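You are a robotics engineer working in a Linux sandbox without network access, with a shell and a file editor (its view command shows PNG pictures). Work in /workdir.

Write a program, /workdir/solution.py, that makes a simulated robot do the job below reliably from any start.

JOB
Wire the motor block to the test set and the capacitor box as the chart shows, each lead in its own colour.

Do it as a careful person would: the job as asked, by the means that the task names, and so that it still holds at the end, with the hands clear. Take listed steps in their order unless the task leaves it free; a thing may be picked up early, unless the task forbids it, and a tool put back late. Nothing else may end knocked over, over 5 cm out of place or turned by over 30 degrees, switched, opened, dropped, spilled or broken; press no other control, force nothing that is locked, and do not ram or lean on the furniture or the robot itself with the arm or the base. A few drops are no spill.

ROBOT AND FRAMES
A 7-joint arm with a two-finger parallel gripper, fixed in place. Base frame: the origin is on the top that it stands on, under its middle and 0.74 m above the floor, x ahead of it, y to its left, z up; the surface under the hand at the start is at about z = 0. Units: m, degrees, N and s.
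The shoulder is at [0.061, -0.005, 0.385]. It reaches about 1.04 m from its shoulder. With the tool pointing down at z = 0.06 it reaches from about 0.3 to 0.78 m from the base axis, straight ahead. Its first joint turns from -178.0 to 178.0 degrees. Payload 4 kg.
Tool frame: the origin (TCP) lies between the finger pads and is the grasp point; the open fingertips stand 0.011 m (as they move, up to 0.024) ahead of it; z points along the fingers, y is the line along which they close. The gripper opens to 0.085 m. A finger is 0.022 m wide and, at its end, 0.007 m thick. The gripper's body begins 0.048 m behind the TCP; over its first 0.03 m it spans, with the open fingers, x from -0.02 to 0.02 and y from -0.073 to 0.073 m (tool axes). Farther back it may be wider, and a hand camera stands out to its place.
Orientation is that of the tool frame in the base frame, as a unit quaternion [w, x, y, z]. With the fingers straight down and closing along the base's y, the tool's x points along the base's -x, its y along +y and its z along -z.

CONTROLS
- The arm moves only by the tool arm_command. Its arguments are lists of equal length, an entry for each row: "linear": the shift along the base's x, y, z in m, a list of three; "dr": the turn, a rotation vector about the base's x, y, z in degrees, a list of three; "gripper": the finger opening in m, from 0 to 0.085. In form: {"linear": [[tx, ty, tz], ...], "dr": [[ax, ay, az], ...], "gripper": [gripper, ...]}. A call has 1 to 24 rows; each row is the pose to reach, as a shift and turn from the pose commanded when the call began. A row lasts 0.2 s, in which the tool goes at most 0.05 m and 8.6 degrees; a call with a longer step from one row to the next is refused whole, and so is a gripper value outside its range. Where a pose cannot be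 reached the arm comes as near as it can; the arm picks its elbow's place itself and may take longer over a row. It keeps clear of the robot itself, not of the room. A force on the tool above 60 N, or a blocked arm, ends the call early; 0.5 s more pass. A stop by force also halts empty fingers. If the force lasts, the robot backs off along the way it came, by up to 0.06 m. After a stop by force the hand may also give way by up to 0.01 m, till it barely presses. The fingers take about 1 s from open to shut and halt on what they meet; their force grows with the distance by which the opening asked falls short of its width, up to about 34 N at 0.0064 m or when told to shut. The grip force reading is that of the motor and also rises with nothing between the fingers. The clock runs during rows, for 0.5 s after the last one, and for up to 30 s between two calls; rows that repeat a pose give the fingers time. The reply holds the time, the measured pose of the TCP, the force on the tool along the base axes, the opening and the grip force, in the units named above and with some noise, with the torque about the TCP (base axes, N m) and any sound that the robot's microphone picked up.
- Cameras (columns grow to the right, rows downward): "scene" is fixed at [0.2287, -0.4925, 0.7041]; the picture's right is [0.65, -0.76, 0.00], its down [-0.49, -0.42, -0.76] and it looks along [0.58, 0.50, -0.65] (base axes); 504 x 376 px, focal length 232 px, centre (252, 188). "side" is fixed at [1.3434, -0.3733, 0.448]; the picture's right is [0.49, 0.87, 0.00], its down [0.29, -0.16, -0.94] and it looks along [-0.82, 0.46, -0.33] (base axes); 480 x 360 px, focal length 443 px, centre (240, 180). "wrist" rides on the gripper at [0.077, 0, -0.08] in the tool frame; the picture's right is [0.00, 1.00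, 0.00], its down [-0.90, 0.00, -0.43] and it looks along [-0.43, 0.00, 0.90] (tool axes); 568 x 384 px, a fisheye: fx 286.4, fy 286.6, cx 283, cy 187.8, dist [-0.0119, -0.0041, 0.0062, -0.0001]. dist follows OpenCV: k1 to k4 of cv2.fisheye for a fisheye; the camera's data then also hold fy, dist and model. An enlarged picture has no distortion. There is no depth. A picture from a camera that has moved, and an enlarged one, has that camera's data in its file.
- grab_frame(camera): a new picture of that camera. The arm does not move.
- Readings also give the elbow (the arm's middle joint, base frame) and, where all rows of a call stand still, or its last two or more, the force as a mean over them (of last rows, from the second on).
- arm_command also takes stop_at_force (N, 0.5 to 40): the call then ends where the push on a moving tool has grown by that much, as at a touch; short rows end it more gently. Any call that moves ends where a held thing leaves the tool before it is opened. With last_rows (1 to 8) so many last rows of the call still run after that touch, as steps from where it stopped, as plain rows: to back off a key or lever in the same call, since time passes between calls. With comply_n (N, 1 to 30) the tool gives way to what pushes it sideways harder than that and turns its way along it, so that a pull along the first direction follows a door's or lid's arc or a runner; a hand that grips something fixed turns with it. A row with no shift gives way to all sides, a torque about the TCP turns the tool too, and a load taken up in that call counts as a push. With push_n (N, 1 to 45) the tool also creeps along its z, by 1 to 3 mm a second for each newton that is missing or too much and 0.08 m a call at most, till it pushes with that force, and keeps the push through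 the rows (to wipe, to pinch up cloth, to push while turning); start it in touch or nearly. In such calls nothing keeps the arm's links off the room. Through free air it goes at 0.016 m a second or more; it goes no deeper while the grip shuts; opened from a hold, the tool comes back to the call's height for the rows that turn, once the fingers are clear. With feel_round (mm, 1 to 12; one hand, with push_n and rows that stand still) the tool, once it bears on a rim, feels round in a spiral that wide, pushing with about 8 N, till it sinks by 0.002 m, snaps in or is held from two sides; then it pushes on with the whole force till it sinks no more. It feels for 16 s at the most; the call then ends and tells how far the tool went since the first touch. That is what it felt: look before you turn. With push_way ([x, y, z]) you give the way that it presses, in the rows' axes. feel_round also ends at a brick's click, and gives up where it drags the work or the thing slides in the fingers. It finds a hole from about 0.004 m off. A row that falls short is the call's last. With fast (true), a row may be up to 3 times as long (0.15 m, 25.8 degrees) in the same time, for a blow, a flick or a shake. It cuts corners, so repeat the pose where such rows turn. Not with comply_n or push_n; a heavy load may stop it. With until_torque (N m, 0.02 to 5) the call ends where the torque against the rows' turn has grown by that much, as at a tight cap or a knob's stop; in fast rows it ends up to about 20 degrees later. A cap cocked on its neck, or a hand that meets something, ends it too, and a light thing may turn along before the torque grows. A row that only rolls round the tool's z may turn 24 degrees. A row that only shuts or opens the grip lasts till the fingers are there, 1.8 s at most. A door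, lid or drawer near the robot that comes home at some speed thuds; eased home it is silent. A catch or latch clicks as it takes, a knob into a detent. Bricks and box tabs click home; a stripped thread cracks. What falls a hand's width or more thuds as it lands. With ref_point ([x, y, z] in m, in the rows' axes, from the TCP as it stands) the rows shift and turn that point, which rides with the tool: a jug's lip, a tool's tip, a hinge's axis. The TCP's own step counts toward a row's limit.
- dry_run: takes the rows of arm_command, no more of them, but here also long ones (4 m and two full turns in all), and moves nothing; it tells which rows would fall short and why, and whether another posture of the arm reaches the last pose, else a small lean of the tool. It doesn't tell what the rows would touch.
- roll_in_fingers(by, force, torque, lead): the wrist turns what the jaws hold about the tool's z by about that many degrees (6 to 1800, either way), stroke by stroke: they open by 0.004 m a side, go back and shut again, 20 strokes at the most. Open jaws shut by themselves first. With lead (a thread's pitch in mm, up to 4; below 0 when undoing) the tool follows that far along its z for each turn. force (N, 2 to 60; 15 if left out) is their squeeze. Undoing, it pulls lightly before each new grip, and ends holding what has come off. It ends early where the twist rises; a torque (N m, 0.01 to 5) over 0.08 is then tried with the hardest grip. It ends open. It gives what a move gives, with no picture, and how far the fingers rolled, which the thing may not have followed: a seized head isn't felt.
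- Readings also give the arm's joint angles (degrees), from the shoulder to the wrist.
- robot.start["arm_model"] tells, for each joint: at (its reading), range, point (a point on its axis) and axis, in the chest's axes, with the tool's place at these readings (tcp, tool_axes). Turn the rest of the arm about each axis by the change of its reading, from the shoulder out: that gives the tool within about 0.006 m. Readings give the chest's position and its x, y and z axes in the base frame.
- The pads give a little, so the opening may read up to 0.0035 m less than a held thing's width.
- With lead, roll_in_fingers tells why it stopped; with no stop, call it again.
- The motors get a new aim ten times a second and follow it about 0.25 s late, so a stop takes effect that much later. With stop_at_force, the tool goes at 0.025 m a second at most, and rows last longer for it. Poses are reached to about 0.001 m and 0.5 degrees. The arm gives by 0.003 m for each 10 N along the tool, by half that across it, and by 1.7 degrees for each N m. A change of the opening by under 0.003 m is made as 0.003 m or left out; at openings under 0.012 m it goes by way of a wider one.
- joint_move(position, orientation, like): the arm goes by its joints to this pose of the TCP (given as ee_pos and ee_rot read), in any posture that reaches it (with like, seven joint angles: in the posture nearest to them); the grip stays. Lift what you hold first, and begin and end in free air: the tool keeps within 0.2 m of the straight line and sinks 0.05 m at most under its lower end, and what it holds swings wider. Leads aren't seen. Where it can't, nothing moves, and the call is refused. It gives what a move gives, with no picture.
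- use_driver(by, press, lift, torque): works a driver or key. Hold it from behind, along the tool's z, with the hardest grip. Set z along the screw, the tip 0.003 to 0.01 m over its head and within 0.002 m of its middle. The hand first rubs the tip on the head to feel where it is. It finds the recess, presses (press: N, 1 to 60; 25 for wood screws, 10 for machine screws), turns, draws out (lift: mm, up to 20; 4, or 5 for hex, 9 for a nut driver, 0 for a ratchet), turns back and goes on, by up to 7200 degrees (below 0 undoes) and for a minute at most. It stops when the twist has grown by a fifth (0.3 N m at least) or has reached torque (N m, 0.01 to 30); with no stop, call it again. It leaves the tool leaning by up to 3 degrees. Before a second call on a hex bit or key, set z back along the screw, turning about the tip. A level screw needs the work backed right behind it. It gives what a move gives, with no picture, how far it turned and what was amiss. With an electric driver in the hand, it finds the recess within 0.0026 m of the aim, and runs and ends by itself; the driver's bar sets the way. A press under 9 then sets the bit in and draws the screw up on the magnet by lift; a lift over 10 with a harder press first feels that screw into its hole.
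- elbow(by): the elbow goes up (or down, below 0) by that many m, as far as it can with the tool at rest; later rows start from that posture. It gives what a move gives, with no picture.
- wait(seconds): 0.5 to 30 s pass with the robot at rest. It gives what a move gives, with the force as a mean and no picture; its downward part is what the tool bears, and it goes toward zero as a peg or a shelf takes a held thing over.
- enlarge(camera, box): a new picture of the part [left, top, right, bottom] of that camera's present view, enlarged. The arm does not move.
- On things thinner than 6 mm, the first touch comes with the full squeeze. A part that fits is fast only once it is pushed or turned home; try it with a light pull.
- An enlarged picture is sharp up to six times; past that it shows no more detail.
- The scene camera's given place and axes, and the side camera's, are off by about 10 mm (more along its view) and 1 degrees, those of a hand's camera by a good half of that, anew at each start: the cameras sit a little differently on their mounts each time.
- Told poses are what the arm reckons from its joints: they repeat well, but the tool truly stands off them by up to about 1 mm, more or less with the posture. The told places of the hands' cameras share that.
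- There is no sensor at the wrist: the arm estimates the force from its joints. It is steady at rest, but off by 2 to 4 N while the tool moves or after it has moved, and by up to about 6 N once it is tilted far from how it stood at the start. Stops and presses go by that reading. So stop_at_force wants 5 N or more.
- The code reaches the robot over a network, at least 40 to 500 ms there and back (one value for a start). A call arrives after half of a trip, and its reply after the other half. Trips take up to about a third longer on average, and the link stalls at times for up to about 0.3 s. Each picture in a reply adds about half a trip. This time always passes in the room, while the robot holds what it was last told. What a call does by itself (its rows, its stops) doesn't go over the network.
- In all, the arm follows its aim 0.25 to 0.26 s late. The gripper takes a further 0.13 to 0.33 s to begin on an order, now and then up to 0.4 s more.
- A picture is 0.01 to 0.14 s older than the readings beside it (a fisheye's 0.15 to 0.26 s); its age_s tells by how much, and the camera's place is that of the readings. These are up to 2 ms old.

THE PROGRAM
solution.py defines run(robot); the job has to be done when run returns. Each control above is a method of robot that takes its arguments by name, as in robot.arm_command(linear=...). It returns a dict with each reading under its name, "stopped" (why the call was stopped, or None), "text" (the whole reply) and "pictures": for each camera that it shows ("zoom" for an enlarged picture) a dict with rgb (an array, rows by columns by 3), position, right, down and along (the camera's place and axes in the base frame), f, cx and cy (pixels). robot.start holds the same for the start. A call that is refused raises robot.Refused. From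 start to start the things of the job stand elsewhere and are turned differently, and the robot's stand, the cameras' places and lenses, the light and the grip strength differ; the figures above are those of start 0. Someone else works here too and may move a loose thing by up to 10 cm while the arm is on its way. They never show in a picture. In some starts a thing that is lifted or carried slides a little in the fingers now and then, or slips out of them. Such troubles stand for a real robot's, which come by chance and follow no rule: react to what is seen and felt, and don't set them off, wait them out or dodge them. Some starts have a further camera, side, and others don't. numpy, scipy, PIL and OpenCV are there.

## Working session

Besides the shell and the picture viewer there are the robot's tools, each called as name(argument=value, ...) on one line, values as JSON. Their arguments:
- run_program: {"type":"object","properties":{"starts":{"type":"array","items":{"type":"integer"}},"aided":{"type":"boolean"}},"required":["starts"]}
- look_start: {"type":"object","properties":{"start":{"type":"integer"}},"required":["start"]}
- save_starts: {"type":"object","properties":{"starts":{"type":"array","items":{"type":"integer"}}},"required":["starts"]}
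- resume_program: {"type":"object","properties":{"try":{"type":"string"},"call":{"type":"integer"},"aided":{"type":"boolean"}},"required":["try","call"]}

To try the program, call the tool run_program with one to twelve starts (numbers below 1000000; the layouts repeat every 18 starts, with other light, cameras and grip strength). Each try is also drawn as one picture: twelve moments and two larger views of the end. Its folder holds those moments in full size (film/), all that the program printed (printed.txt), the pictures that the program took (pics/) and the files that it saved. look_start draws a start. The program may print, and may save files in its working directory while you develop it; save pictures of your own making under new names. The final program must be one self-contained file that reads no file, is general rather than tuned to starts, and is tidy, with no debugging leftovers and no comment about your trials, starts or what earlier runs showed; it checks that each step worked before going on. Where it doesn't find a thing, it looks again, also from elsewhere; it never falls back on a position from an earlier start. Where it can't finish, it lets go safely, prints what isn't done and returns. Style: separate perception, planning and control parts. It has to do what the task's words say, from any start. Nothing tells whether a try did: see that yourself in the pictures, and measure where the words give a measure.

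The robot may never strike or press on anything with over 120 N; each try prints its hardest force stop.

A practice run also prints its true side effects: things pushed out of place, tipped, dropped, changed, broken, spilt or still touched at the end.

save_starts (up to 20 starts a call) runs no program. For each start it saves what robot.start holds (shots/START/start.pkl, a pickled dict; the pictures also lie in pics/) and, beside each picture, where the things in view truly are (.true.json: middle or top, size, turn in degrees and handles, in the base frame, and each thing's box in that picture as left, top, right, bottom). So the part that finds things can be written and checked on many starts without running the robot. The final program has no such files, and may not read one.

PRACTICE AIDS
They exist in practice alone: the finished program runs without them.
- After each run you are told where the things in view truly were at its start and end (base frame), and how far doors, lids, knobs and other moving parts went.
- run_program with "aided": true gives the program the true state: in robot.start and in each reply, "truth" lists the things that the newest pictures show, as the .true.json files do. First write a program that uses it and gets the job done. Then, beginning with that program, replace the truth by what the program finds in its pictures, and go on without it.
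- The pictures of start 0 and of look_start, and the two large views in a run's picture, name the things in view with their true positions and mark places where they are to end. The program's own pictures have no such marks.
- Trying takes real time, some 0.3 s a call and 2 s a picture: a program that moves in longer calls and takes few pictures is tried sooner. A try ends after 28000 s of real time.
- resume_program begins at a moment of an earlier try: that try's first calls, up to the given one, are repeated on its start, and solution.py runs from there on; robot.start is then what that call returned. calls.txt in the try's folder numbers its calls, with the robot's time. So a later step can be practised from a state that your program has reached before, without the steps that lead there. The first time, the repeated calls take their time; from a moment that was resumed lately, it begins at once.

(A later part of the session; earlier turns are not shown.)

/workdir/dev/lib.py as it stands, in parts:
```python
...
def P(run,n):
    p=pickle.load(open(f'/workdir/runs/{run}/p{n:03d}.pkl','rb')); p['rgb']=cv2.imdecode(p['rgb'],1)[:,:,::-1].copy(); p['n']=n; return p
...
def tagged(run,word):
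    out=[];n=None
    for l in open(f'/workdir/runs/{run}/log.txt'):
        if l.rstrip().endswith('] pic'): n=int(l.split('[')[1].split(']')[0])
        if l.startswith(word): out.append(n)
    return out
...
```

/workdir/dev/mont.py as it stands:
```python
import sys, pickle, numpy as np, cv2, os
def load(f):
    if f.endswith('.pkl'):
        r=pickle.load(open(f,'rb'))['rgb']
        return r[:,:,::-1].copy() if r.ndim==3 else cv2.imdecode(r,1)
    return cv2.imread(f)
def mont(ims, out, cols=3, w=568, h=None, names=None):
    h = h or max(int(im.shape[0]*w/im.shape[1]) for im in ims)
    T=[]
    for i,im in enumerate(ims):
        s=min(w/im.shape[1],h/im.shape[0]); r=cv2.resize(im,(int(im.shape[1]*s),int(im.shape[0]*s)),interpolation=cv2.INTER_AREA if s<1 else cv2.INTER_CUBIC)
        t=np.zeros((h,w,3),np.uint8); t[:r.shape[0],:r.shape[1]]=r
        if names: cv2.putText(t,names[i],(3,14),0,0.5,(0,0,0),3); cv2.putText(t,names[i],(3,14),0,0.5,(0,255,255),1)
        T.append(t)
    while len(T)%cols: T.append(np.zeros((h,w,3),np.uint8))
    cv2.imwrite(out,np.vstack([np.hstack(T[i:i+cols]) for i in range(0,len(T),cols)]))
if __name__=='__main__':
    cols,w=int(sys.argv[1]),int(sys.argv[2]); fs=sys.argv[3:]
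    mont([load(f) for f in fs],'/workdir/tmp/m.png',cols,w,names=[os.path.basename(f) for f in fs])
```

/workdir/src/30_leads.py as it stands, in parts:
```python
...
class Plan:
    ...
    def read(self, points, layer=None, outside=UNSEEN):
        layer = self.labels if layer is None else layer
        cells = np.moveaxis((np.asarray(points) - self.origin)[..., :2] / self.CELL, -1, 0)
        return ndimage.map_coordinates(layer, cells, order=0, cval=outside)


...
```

```bash
cd /workdir && for d in runs/009_*; do echo == $d; grep -v "^  \[" $d/log.txt | cut -c1-220 | head -90; done
```

```text
== runs/009_start10
scout 10
view [0, 1, 2, 3] [0, 1, 2, 3]
view [0, 1, 2, 3] [0, 1, 2, 3]
view [4, 5, 6, 7] [4, 5, 6, 7]
view [4, 5, 6, 7] [4, 5, 6, 7]
view [4, 5, 6, 7] [4, 5, 6, 7]
view [4, 5, 6, 7] [4, 5, 6, 7]
view [4, 5, 6, 7] [4, 5, 6, 7]
view [8, 9] [8, 9]
view [8, 9] [8, 9]
adjust 4.104 [-0.    -0.003 -0.    -0.171  0.229  0.619] 
 [[0.173 0.221 0.269 0.317 0.421 0.467 0.513 0.559 0.664 0.716]
 [0.148 0.148 0.148 0.148 0.149 0.149 0.149 0.149 0.149 0.149]
 [0.045 0.045 0.045 0.045 0.045 0.045 0.045 0.045 0.045 0.045]]
adjust 22.845 [ 0.001 -0.007 -0.001 -0.365  0.115  0.654] 
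 [[0.173 0.222 0.27  0.318 0.421 0.468 0.514 0.56  0.665 0.717]
 [0.15  0.15  0.15  0.15  0.15  0.15  0.15  0.15  0.15  0.15 ]
 [0.047 0.047 0.047 0.047 0.046 0.047 0.046 0.046 0.046 0.046]]
ROUND 0 call 37 t=60.0 filled=[] ('green', 2, True, array([-0.27 ,  0.08 ,  0.007]), 89)
inspect [-0.271  0.082  0.008] yaw 90.367 pitch -0.692 roll -0.18 0.947
blocked, hemmed False False
held d(along,lat,up) [-2.995  1.17  -0.788] tip up -11.904 rot [-0.025 44.007  0.361] 0.77
held d(along,lat,up) [-4.536  0.362 -1.213] tip up -12.369 rot [-0.421 44.202  0.629] 0.75
collar by size [-0.14  -0.038  2.776] by height [-0.131 -1.073  0.   ]
enter short 12.08 off [-0.063 12.162  3.936] [  2.89 -13.75  17.3 ]
pressed short -3.669 [ -2.17 -38.84  -1.67] False
relaxed off [ 3.633 -4.039  7.136] [ 1.8 -3.4  1.1]
seated [-10.288   2.569  -1.14 ] 0.618
ROUND 1 call 69 t=114.6 filled=[2] ('green', 5, True, array([0.26 , 0.074, 0.006]), -84)
inspect [0.262 0.077 0.01 ] yaw -85.571 pitch -0.409 roll 1.082 0.938
blocked, hemmed False True
held d(along,lat,up) [ 0.34  -1.629 -3.304] tip up -4.615 rot [-1.273  4.71  -0.795] 0.76
held d(along,lat,up) [-3.598  0.07  -2.618] tip up -13.852 rot [ 0.192 44.6   -0.352] 0.755
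collar by size [-0.053 -0.051  2.555] by height [-0.077 -1.002  0.   ]
enter short 15.959 off [ 2.786 16.038  6.774] [ -1.47 -18.    18.9 ]
FELT short 12.759 off [ 4.986 12.837  7.774] [  2.3  -11.39   3.47]
pressed short -1.917 [ -2.44 -48.28   0.49] False
relaxed off [ 6.182 -2.163  5.174] [  7.5 -13.4   8.5]
SETBACK the plug did not go home
ROUND 2 call 109 t=201.3 filled=[2] ('green', 5, True, array([-0.238,  0.026,  0.006]), 76)
pinch [-0.165  0.071  0.007] run 0.094 yaw 23.946 way 23.946 45 to [-0.058  0.144  0.029] 80.0
offset [ 0.831 -2.477 -0.   ]
touch [ 0.029 -0.366  0.758] [ 1.8 -2.6  2.9]
ROUND 3 call 126 t=238.5 filled=[2] ('yellow', 9, True, array([0.431, 0.09 , 0.006]), -91)
inspect [0.43  0.093 0.008] yaw -92.692 pitch -0.377 roll -0.396 1.0
blocked, hemmed False False
held d(along,lat,up) [ 0.255 -1.288  0.465] tip up -0.229 rot [ 2.27   2.485 -0.235] 0.625
held d(along,lat,up) [ 0.225  0.034 -5.197] tip up -8.121 rot [-3.419 10.543 -0.254] 0.619
collar by size [-0.527  0.038  3.165] by height [-0.537 -1.149  0.   ]
enter short 14.823 off [ 0.153 14.64  -0.387] [ -0.76 -11.36   1.64]
FELT short 9.988 off [-1.849  8.64  -4.487] [  0.81 -10.89   1.97]
pressed short -4.42 [  3.34 -34.17  -0.86] True
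relaxed off [-1.852 -6.46   0.413] [ 3.7 -4.3 -1.4]
seated [ 1.731  0.062 -0.539] 0.981
ROUND 4 call 164 t=315.2 filled=[2, 9] ('yellow', 4, True, array([-0.096,  0.103,  0.007]), 88)
inspect [-0.1    0.104  0.01 ] yaw 88.064 pitch 0.824 roll -0.114 0.928
blocked, hemmed False True
held d(along,lat,up) [-2.151  1.507 -1.363] tip up -12.617 rot [ 0.36  44.694 -0.162] 0.7
held d(along,lat,up) [-3.699  0.103 -2.298] tip up -13.597 rot [-0.279 44.923  0.591] 0.745
collar by size [0.361 0.227 3.278] by height [ 0.356 -0.979 -0.   ]
enter short 15.982 off [ 2.878 16.078  7.566] [  0.55 -17.87  21.61]
FELT short 8.194 off [ 7.876  8.277 13.066] [  2.77 -11.07   1.82]
pressed short -4.223 [ -1.07 -39.4   -2.67] False
relaxed off [ 9.073 -4.323  7.866] [  2.  -13.4   3.3]
seated [-8.711  1.292  7.64 ] 0.716
ROUND 5 call 199 t=389.2 filled=[2, 4, 9] ('green', 5, True, array([0.073, 0.014, 0.007]), -21)
pinch [0.064 0.073 0.007] run 0.063 yaw 27.098 way 27.098 30 to [0.077 0.185 0.03 ] 80.0
offset [-0.209 -1.224 -0.   ]
touch [0.011 0.187 1.181] [-1.1 -2.1  9. ]
ROUND 6 call 216 t=424.4 filled=[2, 4, 9] ('brown', 0, True, array([-0.3  ,  0.115,  0.007]), 92)
pinch [-0.239  0.112  0.007] run 0.061 yaw 97.583 way 97.583 30 to [-0.118  0.137  0.03 ] 80.0
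offset [ 0.881 -1.542 -0.   ]
touch [-0.602 -0.116  0.881] [0.7 1.7 2.5]
ROUND 7 call 233 t=460.9 filled=[2, 4, 9] ('blue', 1, True, array([-0.296,  0.178,  0.007]), 99)
pinch [-0.238  0.169  0.007] run 0.059 yaw 101.206 way 101.206 30 to [-0.056  0.163  0.03 ] 100.0
offset [-1.844 -2.281 -0.   ]
touch [-0.384 -0.356  0.981] [ 0.  -0.7  3.5]
ROUND 8 call 250 t=499.8 filled=[2, 4, 9] ('brown', 6, True, array([0.236, 0.165, 0.006]), -129)
pinch [0.167 0.105 0.007] run 0.092 yaw 49.544 way -130.456 30 to [0.148 0.106 0.03 ] 100.0
offset [ 0.226 -0.661 -0.   ]
touch [-0.43   0.14   1.381] [-1.6  0.2  4.6]
ROUND 9 call 267 t=533.6 filled=[2, 4, 9] ('brown', 6, True, array([0.247, 0.13 , 0.006]), -116)
pinch [0.193 0.104 0.007] run 0.06 yaw 61.216 way -118.784 30 to [0.189 0.1   0.03 ] 100.0
offset [-0.217 -2.333 -0.   ]
touch [-0.786  0.409  1.381] [-0.5 -1.4  4.4]
ROUND 10 call 285 t=569.3 filled=[2, 4, 9] ('brown', 0, True, array([-0.199,  0.161,  0.006]), 137)
pinch [-0.16   0.116  0.007] run 0.061 yaw 95.469 way 140.469 45 to [-0.14   0.125  0.029] 60.0
offset [ 1.226  2.242 -0.   ]
touch [-0.444  0.008  0.658] [-1.4  1.6  6. ]
ROUND 11 call 315 t=607.7 filled=[2, 4, 9] ('blue', 7, True, array([0.259, 0.194, 0.007]), -126)
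== runs/009_start11
scout 10
view [8, 9] [8, 9]
view [8, 9] [8, 9]
view [4, 5, 6, 7] [4, 5, 6, 7]
view [4, 5, 6, 7] [4, 5, 6, 7]
view [4, 5, 6, 7] [4, 5, 6, 7]
view [4, 5, 6, 7] [4, 5, 6, 7]
view [4, 5, 6, 7] [4, 5, 6, 7]
view [0, 1, 2, 3] [0, 1, 2, 3]
view [0, 1, 2, 3] [0, 1, 2, 3]
adjust 1.819 [-0.001 -0.006  0.006  0.373  0.268  0.003] 
 [[ 0.776  0.727  0.679  0.631  0.527  0.481  0.435  0.389  0.284  0.232]
 [-0.1   -0.1   -0.1   -0.1   -0.1   -0.1   -0.1   -0.1   -0.1   -0.1  ]
 [ 0.045  0.045  0.045  0.045  0.045  0.045  0.045  0.045  0.045  0.045]]
adjust 18.133 [-0.004 -0.008  0.005  0.232  0.491 -0.051] 
 [[ 0.777  0.728  0.68   0.632  0.529  0.482  0.436  0.39   0.285  0.233]
 [-0.101 -0.101 -0.101 -0.101 -0.101 -0.101 -0.101 -0.101 -0.101 -0.101]
 [ 0.045  0.045  0.045  0.045  0.045  0.045  0.045  0.045  0.045  0.046]]
ROUND 0 call 37 t=63.4 filled=[] ('brown', 0, True, array([-0.319,  0.035,  0.006]), 87)
pinch [-0.26   0.035  0.007] run 0.059 yaw 44.972 way 89.972 55 to [-0.248  0.114  0.027] 100.0
offset [-1.    -0.262 -0.   ]
touch [ 0.173 -0.115  0.697] [2.9 0.7 5.9]
ROUND 1 call 55 t=106.9 filled=[] ('brown', 6, True, array([0.201, 0.038, 0.006]), -93)
pinch [0.141 0.035 0.007] run 0.06 yaw -45.279 way -90.279 45 to [0.074 0.114 0.029] -100.0
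offset [-1.23  -0.869 -0.   ]
touch [ 0.215 -0.121  1.258] [1.4 0.6 0.8]
ROUND 2 call 72 t=144.2 filled=[] ('green', 2, True, array([-0.151,  0.023,  0.006]), 74)
pinch [-0.08   0.042  0.007] run 0.074 yaw 49.729 way 71.729 45 to [-0.07   0.088  0.029] 100.0
offset [ 1.27   0.286 -0.   ]
touch [ 0.197 -0.104  0.858] [3.2 0.5 2.5]
ROUND 3 call 89 t=182.1 filled=[] ('green', 5, True, array([0.38 , 0.139, 0.007]), -103)
pinch [0.321 0.125 0.007] run 0.06 yaw -103.623 way -103.623 30 to [0.219 0.115 0.03 ] -100.0
offset [-0.71  -0.339 -0.   ]
touch [-0.372 -0.257  1.081] [0.6 0.8 0.1]
ROUND 4 call 106 t=221.3 filled=[] ('brown', 0, True, array([-0.325,  0.129,  0.007]), 108)
pinch [-0.268  0.108  0.007] run 0.062 yaw 90.194 way 112.194 30 to [-0.223  0.115  0.03 ] 100.0
offset [-0.383  1.75  -0.   ]
touch [-0.331 -0.155  1.181] [2.1 0.4 2.9]
ROUND 5 call 128 t=258.8 filled=[] ('brown', 6, True, array([0.165, 0.149, 0.006]), -138)
pinch [0.116 0.095 0.007] run 0.073 yaw 48.086 way -131.914 15 to [0.109 0.101 0.03 ] 80.0
offset [ 1.081 -0.532 -0.   ]
touch [0.469 0.452 1.337] [ 1.3 -0.3  2. ]
ROUND 6 call 147 t=293.9 filled=[] ('green', 5, True, array([0.281, 0.142, 0.006]), -135)
pinch [0.233 0.093 0.007] run 0.069 yaw 23.083 way -134.917 55 to [0.026 0.104 0.027] 80.0
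offset [ 0.215 -0.785 -0.   ]
touch [-0.373 -0.512  0.797] [4.3 2.3 2.1]
ROUND 7 call 172 t=350.0 filled=[] ('green', 2, True, array([-0.189,  0.112,  0.007]), 100)
inspect [-0.188  0.114  0.007] yaw 100.367 pitch 0.481 roll -0.943 1.0
blocked, hemmed False False
held d(along,lat,up) [ 0.04   1.286 -1.538] tip up -3.594 rot [ 0.349  7.381 -0.44 ] 0.894
held d(along,lat,up) [-0.85  -0.173 -0.415] tip up -10.665 rot [-0.047 39.836  0.107] 0.802
collar by size [-0.561  0.375  2.695] by height [-0.532 -0.546  0.   ]
enter short 16.48 off [ 2.136 16.536  1.371] [4.  2.8 1.8]
FELT short 14.507 off [ 8.837 14.539  9.871] [3.84 9.73 0.2 ]
held d(along,lat,up) [ 3.357 -0.601  0.935] tip up 10.065 rot [ -0.902 -34.789  -0.736] 0.933
collar by size [ 0.388 -0.116  1.319] by height [ 0.347 -1.907  0.   ]
enter short 16.776 off [ 0.652 16.591  0.82 ] [-0.74 13.7   2.33]
FELT short 10.81 off [ 0.455 10.191 -2.48 ] [2.43 8.97 0.57]
pressed short 1.432 [-0.88 20.77 -0.24] True
relaxed off [ 0.26  -0.009 -0.18 ] [3.2 1.4 0.7]
seated [ 1.972 -0.585  0.622] 0.923
ROUND 8 call 214 t=439.8 filled=[2] ('green', 5, True, array([0.052, 0.168, 0.006]), 137)
pinch [0.095 0.122 0.007] run 0.063 yaw -34.668 way 145.332 30 to [0.092 0.113 0.03 ] -100.0
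offset [ 5.521  0.141 -0.   ]
touch [ 0.14  -0.024  1.081] [0.8 1.  0.7]
ROUND 9 call 231 t=475.6 filled=[2] ('green', 5, True, array([-0.163,  0.   ,  0.006]), 2)
pinch [-0.124  0.084  0.007] run 0.099 yaw 60.283 way 60.283 30 to [-0.003  0.108  0.03 ] 80.0
offset [ 3.714  4.871 -0.   ]
touch [-0.356 -0.354  1.281] [1.9 0.3 3. ]
SETBACK the cable did not come along
ROUND 10 call 251 t=513.5 filled=[2] ('green', 5, True, array([-0.161, -0.   ,  0.006]), 6)
pinch [-0.108  0.089  0.007] run 0.109 yaw 61.057 way 61.057 30 to [0.008 0.109 0.03 ] 80.0
offset [ 4.583  8.569 -0.   ]
touch [-2.064  3.26   1.281] [3.4 0.3 2.1]
SETBACK the cable did not come along
ROUND 11 call 271 t=552.3 filled=[2] ('yellow', 9, True, array([0.326, 0.176, 0.007]), -94)
inspect [0.327 0.175 0.008] yaw -94.235 pitch 0.519 roll 0.494 1.0
blocked, hemmed False False
SETBACK something is in the way of the fingers
ROUND 12 call 290 t=584.0 filled=[2] ('green', 5, True, array([-0.164, -0.001,  0.006]), 8)
pinch [-0.091  0.091  0.007] run 0.126 yaw 75.283 way 75.283 30 to [0.042 0.124 0.03 ] 80.0
offset [ 2.141  8.211 -0.   ]
touch [-2.436  2.947  1.181] [0.7 1.4 1.9]
SETBACK the cable did not come along
ROUND 13 call 310 t=623.3 filled=[2] ('yellow', 4, True, array([-0.211,  0.13 ,  0.007]), 85)
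inspect [-0.21   0.131  0.006] yaw 85.083 pitch -0.071 roll -0.05 1.0
blocked, hemmed False False
held d(along,lat,up) [-0.217  3.088 -0.954] tip up -2.178 rot [-0.371  4.386  0.578] 0.856
held d(along,lat,up) [ 0.983 -1.669  0.341] tip up 0.523 rot [-1.882 -0.664  0.797] 0.875
collar by size [-0.419  0.804  3.003] by height [-0.417 -0.295  0.   ]
== runs/009_start4
scout 10
view [0, 1, 2, 3] [0, 1, 2, 3]
view [0, 1, 2, 3] [0, 1, 2, 3]
view [4, 5, 6, 7] [4, 5, 6, 7]
view [4, 5, 6, 7] [4, 5, 6, 7]
view [4, 5, 6, 7] [4, 5, 6, 7]
view [4, 5, 6, 7] [4, 5, 6, 7]
view [4, 5, 6, 7] [4, 5, 6, 7]
view [8, 9] [8, 9]
view [8, 9] [8, 9]
adjust 4.181 [ 0.005 -0.001  0.002  0.961 -0.445  0.073] 
 [[0.174 0.222 0.27  0.318 0.421 0.468 0.514 0.56  0.664 0.716]
 [0.15  0.15  0.149 0.149 0.149 0.149 0.149 0.149 0.149 0.149]
 [0.046 0.046 0.046 0.046 0.046 0.046 0.046 0.046 0.046 0.046]]
adjust 13.516 [ 0.004 -0.003  0.002  0.894 -0.372  0.071] 
 [[0.173 0.222 0.269 0.318 0.421 0.467 0.513 0.559 0.664 0.716]
 [0.151 0.151 0.151 0.151 0.151 0.15  0.15  0.15  0.15  0.15 ]
 [0.047 0.047 0.047 0.047 0.047 0.047 0.047 0.047 0.047 0.047]]
ROUND 0 call 37 t=54.3 filled=[] ('green', 5, True, array([0.319, 0.031, 0.006]), -90)
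pinch [0.252 0.029 0.007] run 0.067 yaw -46.222 way -91.222 55 to [0.241 0.104 0.027] -80.0
offset [-2.   1.5 -0. ]
touch [0.308 0.974 0.497] [-2.   1.7  6. ]
ROUND 1 call 55 t=95.6 filled=[] ('green', 2, True, array([-0.205,  0.036,  0.007]), 90)
pinch [-0.145  0.034  0.007] run 0.06 yaw 47.558 way 92.558 45 to [-0.118  0.114  0.029] 100.0
offset [-1.338 -1.754 -0.   ]
touch [0.456 0.242 1.058] [-0.5  1.3  3.5]
ROUND 2 call 72 t=132.1 filled=[] ('brown', 0, True, array([-0.298,  0.07 ,  0.006]), 92)
pinch [-0.236  0.066  0.007] run 0.062 yaw 73.402 way 95.402 30 to [-0.115  0.151  0.03 ] 100.0
offset [ 1.789 -2.211 -0.   ]
touch [0.126 0.107 1.381] [-1.9 -0.1  1.3]
ROUND 3 call 89 t=171.3 filled=[] ('brown', 6, True, array([0.308, 0.05 , 0.007]), -108)
pinch [0.063 0.028 0.007] run 0.25 yaw -44.374 way -66.374 45 to [0.174 0.153 0.029] -100.0
offset [ 0.317  1.617 -0.   ]
touch [-0.08   0.166  0.658] [-2.1  0.9  3.3]
ROUND 4 call 114 t=217.4 filled=[] ('yellow', 9, True, array([0.435, 0.13 , 0.007]), -88)
inspect [0.434 0.13  0.004] yaw -87.954 pitch 0.635 roll -2.239 0.952
blocked, hemmed False False
held d(along,lat,up) [ 1.036  0.121 -4.202] tip up -6.142 rot [2.147 6.971 0.442] 0.905
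held d(along,lat,up) [ 0.462  0.48  -2.559] tip up -0.464 rot [ 1.735 -7.514  0.672] 0.827
collar by size [-0.647 -0.289  1.002] by height [-0.684 -0.675 -0.   ]
enter short 14.606 off [ 0.092 14.381 -0.283] [-4.12 -8.96  1.68]
FELT short 9.41 off [-0.42   8.582 -4.483] [-2.42 -6.67  2.09]
pressed short 9.415 [ -1.57 -32.27   3.71] False
relaxed off [-1.224  6.684 -4.483] [-2.63  0.07  0.5 ]
seated [10.976  0.636  3.287] 1.0
SETBACK the plug did not go home
ROUND 5 call 154 t=295.2 filled=[] ('green', 5, True, array([0.347, 0.098, 0.006]), -93)
inspect [0.347 0.099 0.006] yaw -93.328 pitch -0.906 roll 0.542 0.913
blocked, hemmed False True
held d(along,lat,up) [ 1.343  0.44  -1.487] tip up 0.986 rot [ 1.789 -8.876  1.166] 0.865
held d(along,lat,up) [-0.232  0.032 -1.369] tip up 1.571 rot [  2.495 -10.581   0.486] 0.865
collar by size [-0.742  0.14   1.014] by height [-0.77  -0.244  0.   ]
enter short 11.987 off [-0.431 11.554 -0.602] [-4.63 -9.55  0.74]
pressed short 0.109 [ -2.34 -51.47  -0.01] False
relaxed off [-1.256 -0.945  0.498] [-1.5 -1.2  1.3]
seated [13.676  0.765  9.507] 0.932
SETBACK the plug did not go home
ROUND 6 call 193 t=368.6 filled=[] ('yellow', 4, True, array([-0.138,  0.148,  0.007]), 61)
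inspect [-0.139  0.15   0.007] yaw 60.621 pitch 0.126 roll 0.407 1.0
blocked, hemmed False False
held d(along,lat,up) [0.386 1.103 0.103] tip up -0.099 rot [1.966 0.738 0.705] 0.738
held d(along,lat,up) [ 1.304 -0.677 -0.213] tip up -0.267 rot [2.248 0.207 0.556] 0.74
collar by size [-0.31   0.396  2.093] by height [-0.393 -0.415 -0.   ]
enter short 8.319 off [ 0.252  8.212 -0.785] [-1.93 -3.67 -2.5 ]
pressed short 0.145 [-0.53 -9.97  1.31] True
relaxed off [-0.164  0.012 -0.885] [-1.5 -1.7  0.3]
seated [ 0.811 -0.179 -0.058] 0.971
ROUND 7 call 221 t=417.6 filled=[4] ('green', 5, True, array([0.033, 0.   , 0.007]), 3)
pinch [0.037 0.06  0.007] run 0.059 yaw 16.281 way 16.281 30 to [0.054 0.148 0.03 ] 20.0
offset [ 0.403 -2.558 -0.   ]
touch [ 0.722 -0.221  7.381] [-2.8  0.4  0.9]
SETBACK the fingers missed the cable
ROUND 8 call 238 t=446.3 filled=[4] ('yellow', 9, True, array([0.281, 0.001, 0.006]), -2)
pinch [0.277 0.059 0.007] run 0.058 yaw -12.522 way -12.522 30 to [0.302 0.136 0.03 ] -80.0
offset [ 0.797 -2.114 -0.   ]
touch [-0.283  0.138  0.581] [-1.8 -0.1  2.1]
SETBACK the cable did not come along
ROUND 9 call 258 t=481.5 filled=[4] ('yellow', 9, True, array([0.3  , 0.015, 0.007]), -14)
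pinch [0.285 0.074 0.007] run 0.061 yaw -20.461 way -20.461 30 to [0.298 0.137 0.03 ] -80.0
offset [ 0.651  1.587 -0.   ]
touch [ 0.257 -2.596  0.481] [-2.6 -0.3  2.6]
ROUND 10 call 275 t=516.7 filled=[4] ('green', 2, True, array([-0.234,  0.118,  0.007]), 102)
inspect [-0.234  0.121  0.008] yaw 101.91 pitch 0.692 roll -0.728 1.0
blocked, hemmed False False
held d(along,lat,up) [ 1.548  3.457 -2.763] tip up -3.525 rot [-3.929  2.731  0.106] 0.767
held d(along,lat,up) [-0.565 -0.441 -1.758] tip up -1.264 rot [-5.185 -1.78   0.115] 0.788
collar by size [-0.641  0.757  1.855] by height [-0.718 -0.001  0.   ]
enter short 12.317 off [ 0.153 12.146  1.241] [-3.24 -5.35 -1.5 ]
pressed short 1.896 [ -1.76 -17.33  -0.15] True
relaxed off [-0.269  1.447  0.141] [-3.   4.7 -7. ]
```

```bash
cd /workdir && cat > dev/u1.py <<'E'
exec(open('/workdir/dev/lib.py').read())
ims=[]
for run in ('009_start10','009_start11','009_start4'):
    ns=tagged(run,'held d'); print(run,ns)
    for n in ns[:4]:
        p=P(run,n); print(p['rgb'].shape,p['f'],p['gap']); f=f'tmp/h_{run}_{n}.png'; cv2.imwrite(f,p['rgb'][:,:,::-1]); ims.append(f)
os.system('python3 dev/mont.py 4 440 '+' '.join(ims))
E
python3 dev/u1.py
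```

```text
009_start10 [48, 50, 80, 82, 137, 139, 175, 177]
(568, 568, 3) 887.9 0.0132
(568, 568, 3) 887.9 0.0132
(568, 568, 3) 893.7 0.0132
(568, 568, 3) 881.0 0.0132
009_start11 [183, 186, 192, 321, 323]
(568, 568, 3) 846.7 0.0133
(568, 568, 3) 833.0 0.0129
(568, 568, 3) 817.7 0.0129
(568, 568, 3) 845.0 0.0129
009_start4 [125, 127, 165, 167, 204, 206, 286, 289, 351, 353]
(568, 568, 3) 869.2 0.0129
(568, 568, 3) 869.2 0.0129
(568, 568, 3) 869.2 0.0129
(568, 568, 3) 869.2 0.0129
```

View /workdir/tmp/m.png

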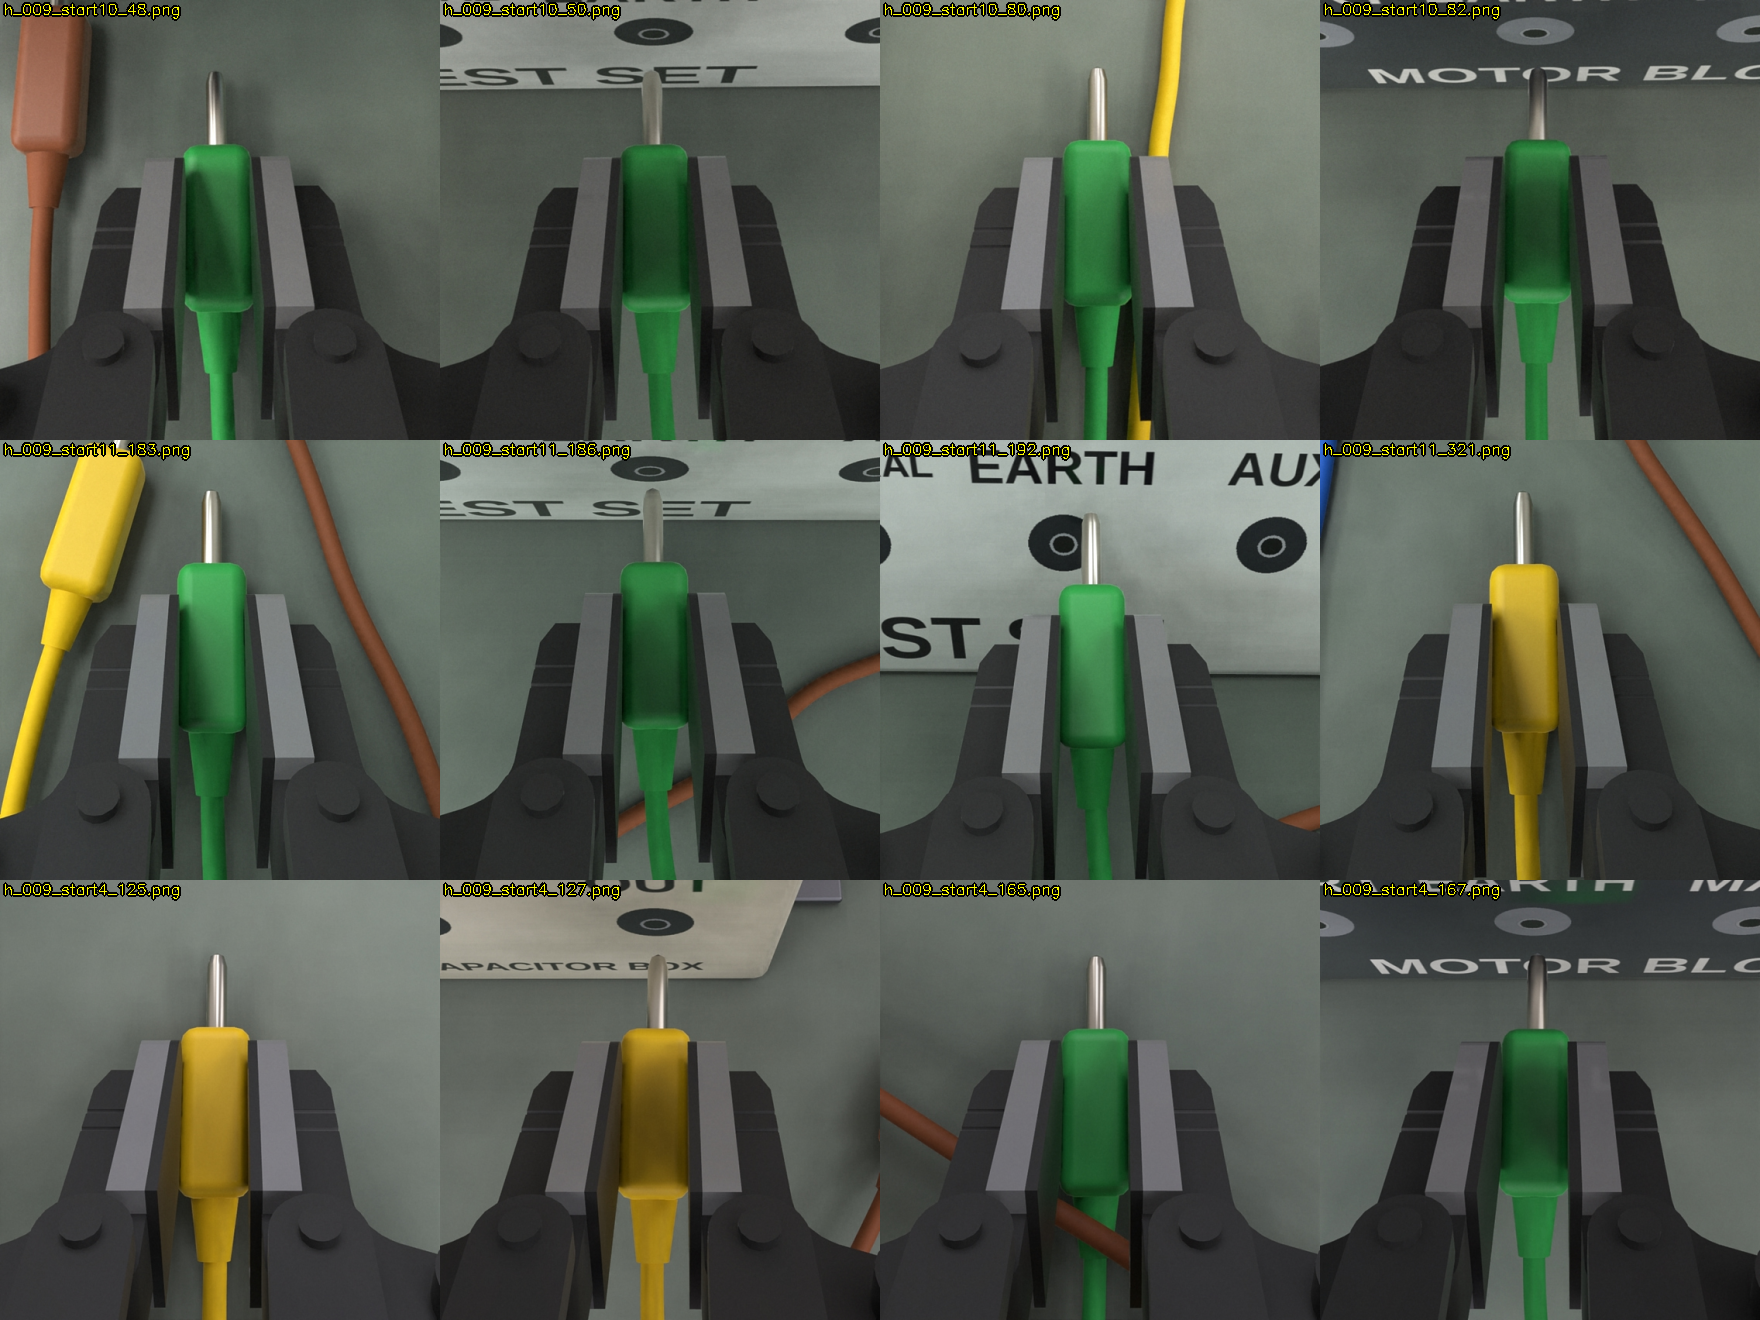

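```bash
cd /workdir && awk '/^ROUND 4 /,/^ROUND 5 /' runs/009_start4/log.txt | cut -c1-260; echo; awk '/^ROUND 11 /,/^ROUND 12 /' runs/009_start11/log.txt | cut -c1-260
```

```text
ROUND 4 call 114 t=217.4 filled=[] ('yellow', 9, True, array([0.435, 0.13 , 0.007]), -88)
  [115] dry every row is in reach
  [116] arm_c t=223.1 p=[0.8385, -0.021, 0.0962] F=[0.1, 0.8, -0.1] g=0.0851 q=[-21, 70, -35, 79, -53, -20, 82] 
  [117] pic
  [118] arm_c t=224.9 p=[0.837, 0.0187, 0.0957] F=[-0.8, -0.47, 1.08] g=0.0403 q=[-18, 70, -37, 80, -54, -24, 81] 
  [119] pic
inspect [0.434 0.13  0.004] yaw -87.954 pitch 0.635 roll -2.239 0.952
blocked, hemmed False False
  [120] dry every row is in reach
  [121] arm_c t=227.5 p=[0.8371, 0.0187, 0.0958] F=[-0.8, -0.63, 1.14] g=0.0224 q=[-18, 70, -37, 80, -54, -24, 81] 
  [122] arm_c t=229.0 p=[0.8367, 0.0183, 0.0424] F=[-0.1, 0.3, 1.3] g=0.0224 q=[-19, 78, -39, 78, -43, -28, 76] 
  [123] arm_c t=230.6 p=[0.8367, 0.0185, 0.0255] F=[-1.0, 0.2, 1.6] g=0.0224 q=[-19, 80, -39, 77, -41, -28, 75] 
  [124] arm_c t=232.4 p=[0.8368, 0.0185, 0.0257] F=[-1.19, 0.34, 1.67] g=0.0129 q=[-19, 80, -39, 77, -41, -28, 75] 
  [125] pic
held d(along,lat,up) [ 1.036  0.121 -4.202] tip up -6.142 rot [2.147 6.971 0.442] 0.905
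  [126] arm_c t=243.6 p=[0.7161, 0.0982, 0.0685] F=[-0.9, 1.2, 2.4] g=0.0129 q=[-20, 81, -29, 46, -16, 65, 110] 
  [127] pic
held d(along,lat,up) [ 0.462  0.48  -2.559] tip up -0.464 rot [ 1.735 -7.514  0.672] 0.827
collar by size [-0.647 -0.289  1.002] by height [-0.684 -0.675 -0.   ]
  [128] arm_c t=246.9 p=[0.7159, 0.1098, 0.0748] F=[-4.12, -8.96, 1.68] g=0.0129 q=[-16, 76, -25, 51, -13, 60, 105] 
enter short 14.606 off [ 0.092 14.381 -0.283] [-4.12 -8.96  1.68]
  [129] arm_c t=247.9 p=[0.7158, 0.1098, 0.0749] F=[-1.4, -1.2, -0.3] g=0.0129 q=[-16, 76, -25, 51, -13, 60, 105] 
  [130] arm_c t=260.1 p=[0.7154, 0.1156, 0.0706] F=[-2.42, -6.67, 2.09] g=0.0129 q=[-14, 76, -25, 51, -12, 59, 103] the tool went since the first touch: [-0.0006, 0.0057, -0.0045] stopped in row 11: it sank and bears again, or is held from two sides; the comma
FELT short 9.41 off [-0.42   8.582 -4.483] [-2.42 -6.67  2.09]
  [131] arm_c t=261.5 p=[0.7153, 0.1156, 0.0706] F=[-0.59, -4.08, -0.03] g=0.0129 q=[-14, 76, -25, 51, -12, 59, 103] 
  [132] arm_c t=262.9 p=[0.7153, 0.1157, 0.0707] F=[-3.29, -8.54, 1.22] g=0.0132 q=[-14, 76, -25, 51, -12, 59, 103] 
  [133] arm_c t=264.4 p=[0.7152, 0.1158, 0.0707] F=[-1.9, -11.72, 1.13] g=0.0132 q=[-14, 75, -25, 51, -12, 59, 102] 
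  [134] arm_c t=265.8 p=[0.7152, 0.116, 0.0708] F=[-2.0, -15.86, 0.12] g=0.0132 q=[-14, 75, -24, 52, -12, 58, 102] 
  [135] arm_c t=267.3 p=[0.7151, 0.1161, 0.0708] F=[-1.08, -19.93, -0.14] g=0.0132 q=[-14, 75, -24, 52, -12, 58, 102] 
  [136] arm_c t=268.7 p=[0.7149, 0.1163, 0.0708] F=[-2.06, -24.06, 0.38] g=0.0132 q=[-14, 75, -24, 52, -12, 57, 101] 
  [137] arm_c t=270.2 p=[0.7149, 0.1164, 0.0709] F=[-2.49, -27.1, 0.67] g=0.0132 q=[-14, 74, -24, 53, -12, 57, 101] 
  [138] arm_c t=271.6 p=[0.7147, 0.1167, 0.0709] F=[-1.26, -29.93, 0.89] g=0.0132 q=[-13, 74, -24, 53, -11, 57, 101] 
  [139] arm_c t=273.1 p=[0.7147, 0.1172, 0.0708] F=[-0.42, -31.3, 1.46] g=0.0129 q=[-13, 74, -24, 54, -11, 56, 101] 
  [140] arm_c t=275.0 p=[0.7146, 0.1175, 0.0707] F=[-1.57, -32.27, 3.71] g=0.0132 q=[-13, 74, -23, 54, -11, 56, 101] stops so far: 1 stopped in row 4: the arm was blocked; the commanded pose is now the measured one STOP stopped in row 4: the arm was blocked; t
pressed short 9.415 [ -1.57 -32.27   3.71] False
  [141] arm_c t=276.0 p=[0.7146, 0.1175, 0.0706] F=[-2.63, 0.07, 0.5] g=0.0132 q=[-13, 74, -23, 54, -11, 56, 101] stops so far: 1 
relaxed off [-1.224  6.684 -4.483] [-2.63  0.07  0.5 ]
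  [142] arm_c t=277.7 p=[0.7146, 0.1174, 0.0707] F=[-2.65, 0.49, 0.5] g=0.026 q=[-13, 74, -23, 54, -11, 56, 101] stops so far: 1 
  [143] arm_c t=278.9 p=[0.7143, 0.1173, 0.101] F=[-1.9, 2.5, -0.4] g=0.026 q=[-13, 71, -24, 54, -11, 58, 99] stops so far: 1 
  [144] pic
seated [10.976  0.636  3.287] 1.0
SETBACK the plug did not go home
  [145] arm_c t=280.4 p=[0.7143, 0.1174, 0.1007] F=[-2.0, 2.6, -0.4] g=0.026 q=[-13, 71, -24, 54, -11, 58, 99] stops so far: 1 
  [146] arm_c t=281.7 p=[0.7143, 0.1174, 0.1007] F=[-1.88, 2.61, -0.3] g=0.026 q=[-13, 71, -24, 54, -11, 58, 99] stops so far: 1 
  [147] arm_c t=282.9 p=[0.7146, 0.1174, 0.141] F=[-0.7, 1.7, 0.0] g=0.026 q=[-13, 67, -24, 54, -11, 61, 98] stops so far: 1 
  [148] arm_c t=285.8 p=[0.432, -0.069, 0.2603] F=[-0.1, -0.2, 1.5] g=0.026 q=[-44, 28, -27, 106, -7, 54, 114] stops so far: 1 
  [149] arm_c t=288.8 p=[0.2952, -0.0446, 0.237] F=[-1.22, 0.18, 0.09] g=0.0851 q=[-51, 13, -28, 133, -9, 40, 120] stops so far: 1 
  [150] pic
  [151] arm_c t=292.5 p=[0.7146, -0.0453, 0.2363] F=[-2.31, -0.09, 1.73] g=0.0851 q=[-16, 59, -18, 43, 2, 79, 95] stops so far: 1 
  [152] pic
  [153] arm_c t=295.2 p=[0.5047, -0.0452, 0.2366] F=[-2.37, 0.6, 0.83] g=0.0851 q=[-30, 34, -23, 98, 0, 52, 100] stops so far: 1 
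  [154] pic
ROUND 5 call 154 t=295.2 filled=[] ('green', 5, True, array([0.347, 0.098, 0.006]), -93)

ROUND 11 call 271 t=552.3 filled=[2] ('yellow', 9, True, array([0.326, 0.176, 0.007]), -94)
  [272] dry every row is in reach
  [273] arm_c t=558.4 p=[0.221, 0.1158, 0.096] F=[1.9, 0.1, -0.6] g=0.0851 q=[41, 62, 39, 117, -43, 70, -151] 
  [274] pic
  [275] arm_c t=560.1 p=[0.2173, 0.0753, 0.0963] F=[1.49, 0.55, -1.22] g=0.0403 q=[37, 62, 40, 119, -41, 67, -145] 
  [276] pic
inspect [0.327 0.175 0.008] yaw -94.235 pitch 0.519 roll 0.494 1.0
blocked, hemmed False False
  [277] dry every row is in reach
  [278] arm_c t=562.7 p=[0.2175, 0.0754, 0.0963] F=[1.68, 0.13, -1.55] g=0.0224 q=[37, 62, 40, 119, -41, 67, -145] 
  [279] arm_c t=564.1 p=[0.2176, 0.0746, 0.0421] F=[2.9, 0.5, -1.3] g=0.0224 q=[35, 70, 36, 116, -45, 64, -143] 
  [280] arm_c t=565.8 p=[0.2178, 0.0749, 0.0272] F=[0.3, -0.3, -0.2] g=0.0224 q=[34, 72, 35, 115, -47, 63, -143] 
SETBACK something is in the way of the fingers
  [281] arm_c t=566.9 p=[0.216, 0.0776, 0.0273] F=[1.5, 0.5, -0.8] g=0.0224 q=[35, 72, 35, 116, -47, 62, -143] 
  [282] arm_c t=568.3 p=[0.2159, 0.0775, 0.0271] F=[1.45, 0.49, -0.83] g=0.0262 q=[35, 72, 35, 116, -47, 62, -143] 
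  [283] arm_c t=570.4 p=[0.2161, 0.0778, 0.14] F=[0.8, 0.4, -1.3] g=0.0262 q=[39, 56, 44, 120, -36, 71, -148] 
  [284] arm_c t=574.1 p=[0.5156, 0.1223, 0.2604] F=[1.8, 0.6, 0.7] g=0.0262 q=[47, 39, 35, 88, -3, 64, -105] 
  [285] arm_c t=577.6 p=[0.2629, 0.0972, 0.2373] F=[0.82, 0.38, 1.76] g=0.0851 q=[72, 13, 38, 134, 4, 42, -126] 
  [286] pic
  [287] arm_c t=581.3 p=[0.6823, 0.0977, 0.237] F=[1.76, 0.22, 1.41] g=0.0851 q=[26, 56, 30, 52, -11, 77, -94] 
  [288] pic
  [289] arm_c t=584.0 p=[0.4729, 0.0979, 0.237] F=[2.11, 0.66, 1.16] g=0.0851 q=[45, 32, 34, 102, -6, 52, -100] 
  [290] pic
ROUND 12 call 290 t=584.0 filled=[2] ('green', 5, True, array([-0.164, -0.001,  0.006]), 8)
```

```bash
cd /workdir && ls runs/009_start4 | grep -v "^p[0-9]" | head -50; ls shots | head -30; python3 - <<'E'
import json,glob
f=sorted(glob.glob('/workdir/shots/4/pics/*scene*.true.json'))[0]
d=json.load(open(f))
for t in (d if isinstance(d,list) else d.get('things',d)): print(str(t)[:260])
import pickle
s=pickle.load(open('/workdir/shots/4/start.pkl','rb')); print(s['arm_model'])
E
```

```text
calls.txt
film
film.png
log.txt
pics
plan00.png
plan01.png
plan02.png
plan03.png
plan04.png
plan05.png
plan06.png
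plan07.png
plan08.png
plan09.png
plan10.png
plan11.png
plan12.png
plan13.png
printed.txt
solution.py
state00.pkl
state01.pkl
state02.pkl
state03.pkl
state04.pkl
state05.pkl
state06.pkl
state07.pkl
state08.pkl
state09.pkl
state10.pkl
state11.pkl
state12.pkl
state13.pkl
0
1
10
11
12
13
14
15
16
17
2
3
4
5
6
7
8
9
{'name': 'red test lead', 'centre': [0.502, -0.055, 0.003], 'corners': [[0.272, -0.07, 0.007], [0.731, -0.037, 0.007], [0.731, -0.037, 0.007], [0.272, -0.07, 0.007]], 'top_z': 0.007, 'box': [187, 246, 325, 275]}
{'name': 'red test plug', 'centre': [0.246, -0.071, 0.007], 'size': [0.013, 0.013, 0.056], 'yaw': -165.0, 'tilt': 90, 'foot_top_z': [0.0, 0.013], 'box': [168, 273, 187, 280]}
{'name': 'red test plug', 'centre': [0.757, -0.036, 0.007], 'size': [0.013, 0.013, 0.056], 'yaw': 170.0, 'tilt': 90, 'foot_top_z': [0.0, 0.013], 'box': [325, 242, 340, 248]}
{'name': 'blue test lead', 'centre': [0.393, -0.046, 0.003], 'corners': [[0.163, -0.06, 0.007], [0.622, -0.032, 0.007], [0.622, -0.032, 0.007], [0.163, -0.06, 0.007]], 'top_z': 0.007, 'box': [150, 249, 293, 278]}
{'name': 'blue test plug', 'centre': [0.137, -0.061, 0.007], 'size': [0.013, 0.013, 0.056], 'yaw': -172.0, 'tilt': 90, 'foot_top_z': [0.0, 0.013], 'box': [131, 275, 150, 282]}
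{'name': 'blue test plug', 'centre': [0.648, -0.031, 0.007], 'size': [0.013, 0.013, 0.056], 'yaw': 172.0, 'tilt': 90, 'foot_top_z': [0.0, 0.013], 'box': [293, 245, 309, 251]}
{'name': 'yellow test lead', 'centre': [0.598, 0.008, 0.003], 'corners': [[0.368, -0.001, 0.007], [0.828, 0.018, 0.007], [0.828, 0.018, 0.007], [0.368, -0.001, 0.007]], 'top_z': 0.007, 'box': [217, 230, 345, 252]}
{'name': 'yellow test plug', 'centre': [0.342, -0.003, 0.007], 'size': [0.013, 0.013, 0.056], 'yaw': -172.0, 'tilt': 90, 'foot_top_z': [0.0, 0.013], 'box': [200, 250, 217, 256]}
{'name': 'yellow test plug', 'centre': [0.854, 0.019, 0.007], 'size': [0.013, 0.013, 0.056], 'yaw': 166.0, 'tilt': 90, 'foot_top_z': [0.0, 0.013], 'box': [345, 226, 359, 232]}
{'name': 'brown test lead', 'centre': [0.405, 0.094, 0.003], 'corners': [[0.175, 0.081, 0.007], [0.634, 0.108, 0.007], [0.634, 0.108, 0.007], [0.175, 0.081, 0.007]], 'top_z': 0.007, 'box': [159, 217, 286, 240]}
{'name': 'brown test plug', 'centre': [0.149, 0.079, 0.007], 'size': [0.013, 0.013, 0.056], 'yaw': -168.0, 'tilt': 90, 'foot_top_z': [0.0, 0.013], 'box': [143, 238, 159, 244]}
{'name': 'brown test plug', 'centre': [0.66, 0.11, 0.007], 'size': [0.013, 0.013, 0.056], 'yaw': 170.0, 'tilt': 90, 'foot_top_z': [0.0, 0.013], 'box': [286, 214, 300, 219]}
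{'name': 'green test lead', 'centre': [0.483, 0.117, 0.003], 'corners': [[0.253, 0.114, 0.007], [0.713, 0.12, 0.007], [0.713, 0.12, 0.007], [0.253, 0.114, 0.007]], 'top_z': 0.007, 'box': [183, 213, 305, 229]}
{'name': 'green test plug', 'centre': [0.227, 0.114, 0.007], 'size': [0.013, 0.013, 0.056], 'yaw': -139.0, 'tilt': 90, 'foot_top_z': [0.0, 0.013], 'box': [167, 227, 183, 233]}
{'name': 'green test plug', 'centre': [0.739, 0.119, 0.007], 'size': [0.013, 0.013, 0.056], 'yaw': 93.0, 'tilt': 90, 'foot_top_z': [0.0, 0.013], 'box': [305, 210, 319, 215]}
{'at': [42.48, 15.24, -7.56, 101.43, 2.17, 63.59, 129.12], 'range': [[-175.0, 175.0], [-126.0, 126.0], [-175.0, 175.0], [2.0, 145.0], [-175.0, 175.0], [-117.0, 117.0], [-175.0, 175.0]], 'point': [[0.06, 0.0, -0.1283], [0.0636, -0.004, 0.0], [0.1087, 0.0287, 0.203], [0.1446, 0.0701, 0.4062], [0.2577, 0.2187, 0.3134], [0.3175, 0.2922, 0.2661], [0.3171, 0.2922, 0.0986]], 'axis': [[0.0, 0.0, 1.0], [-0.6754, 0.7375, 0.0], [-0.1938, -0.1775, -0.9649], [-0.7631, 0.6453, 0.0346], [-0.5659, -0.6931, 0.4466], [-0.7744, 0.6327, 0.0007], [0.0018, 0.0011, 1.0]], 'slides': [False, False, False, False, False, False, False], 'tcp': [0.3168, 0.292, -0.0434], 'tool_axes': [[-1.0, 0.0023, 0.0018], [0.0023, 1.0, -0.0011], [-0.0018, -0.0011, -1.0]]}
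```

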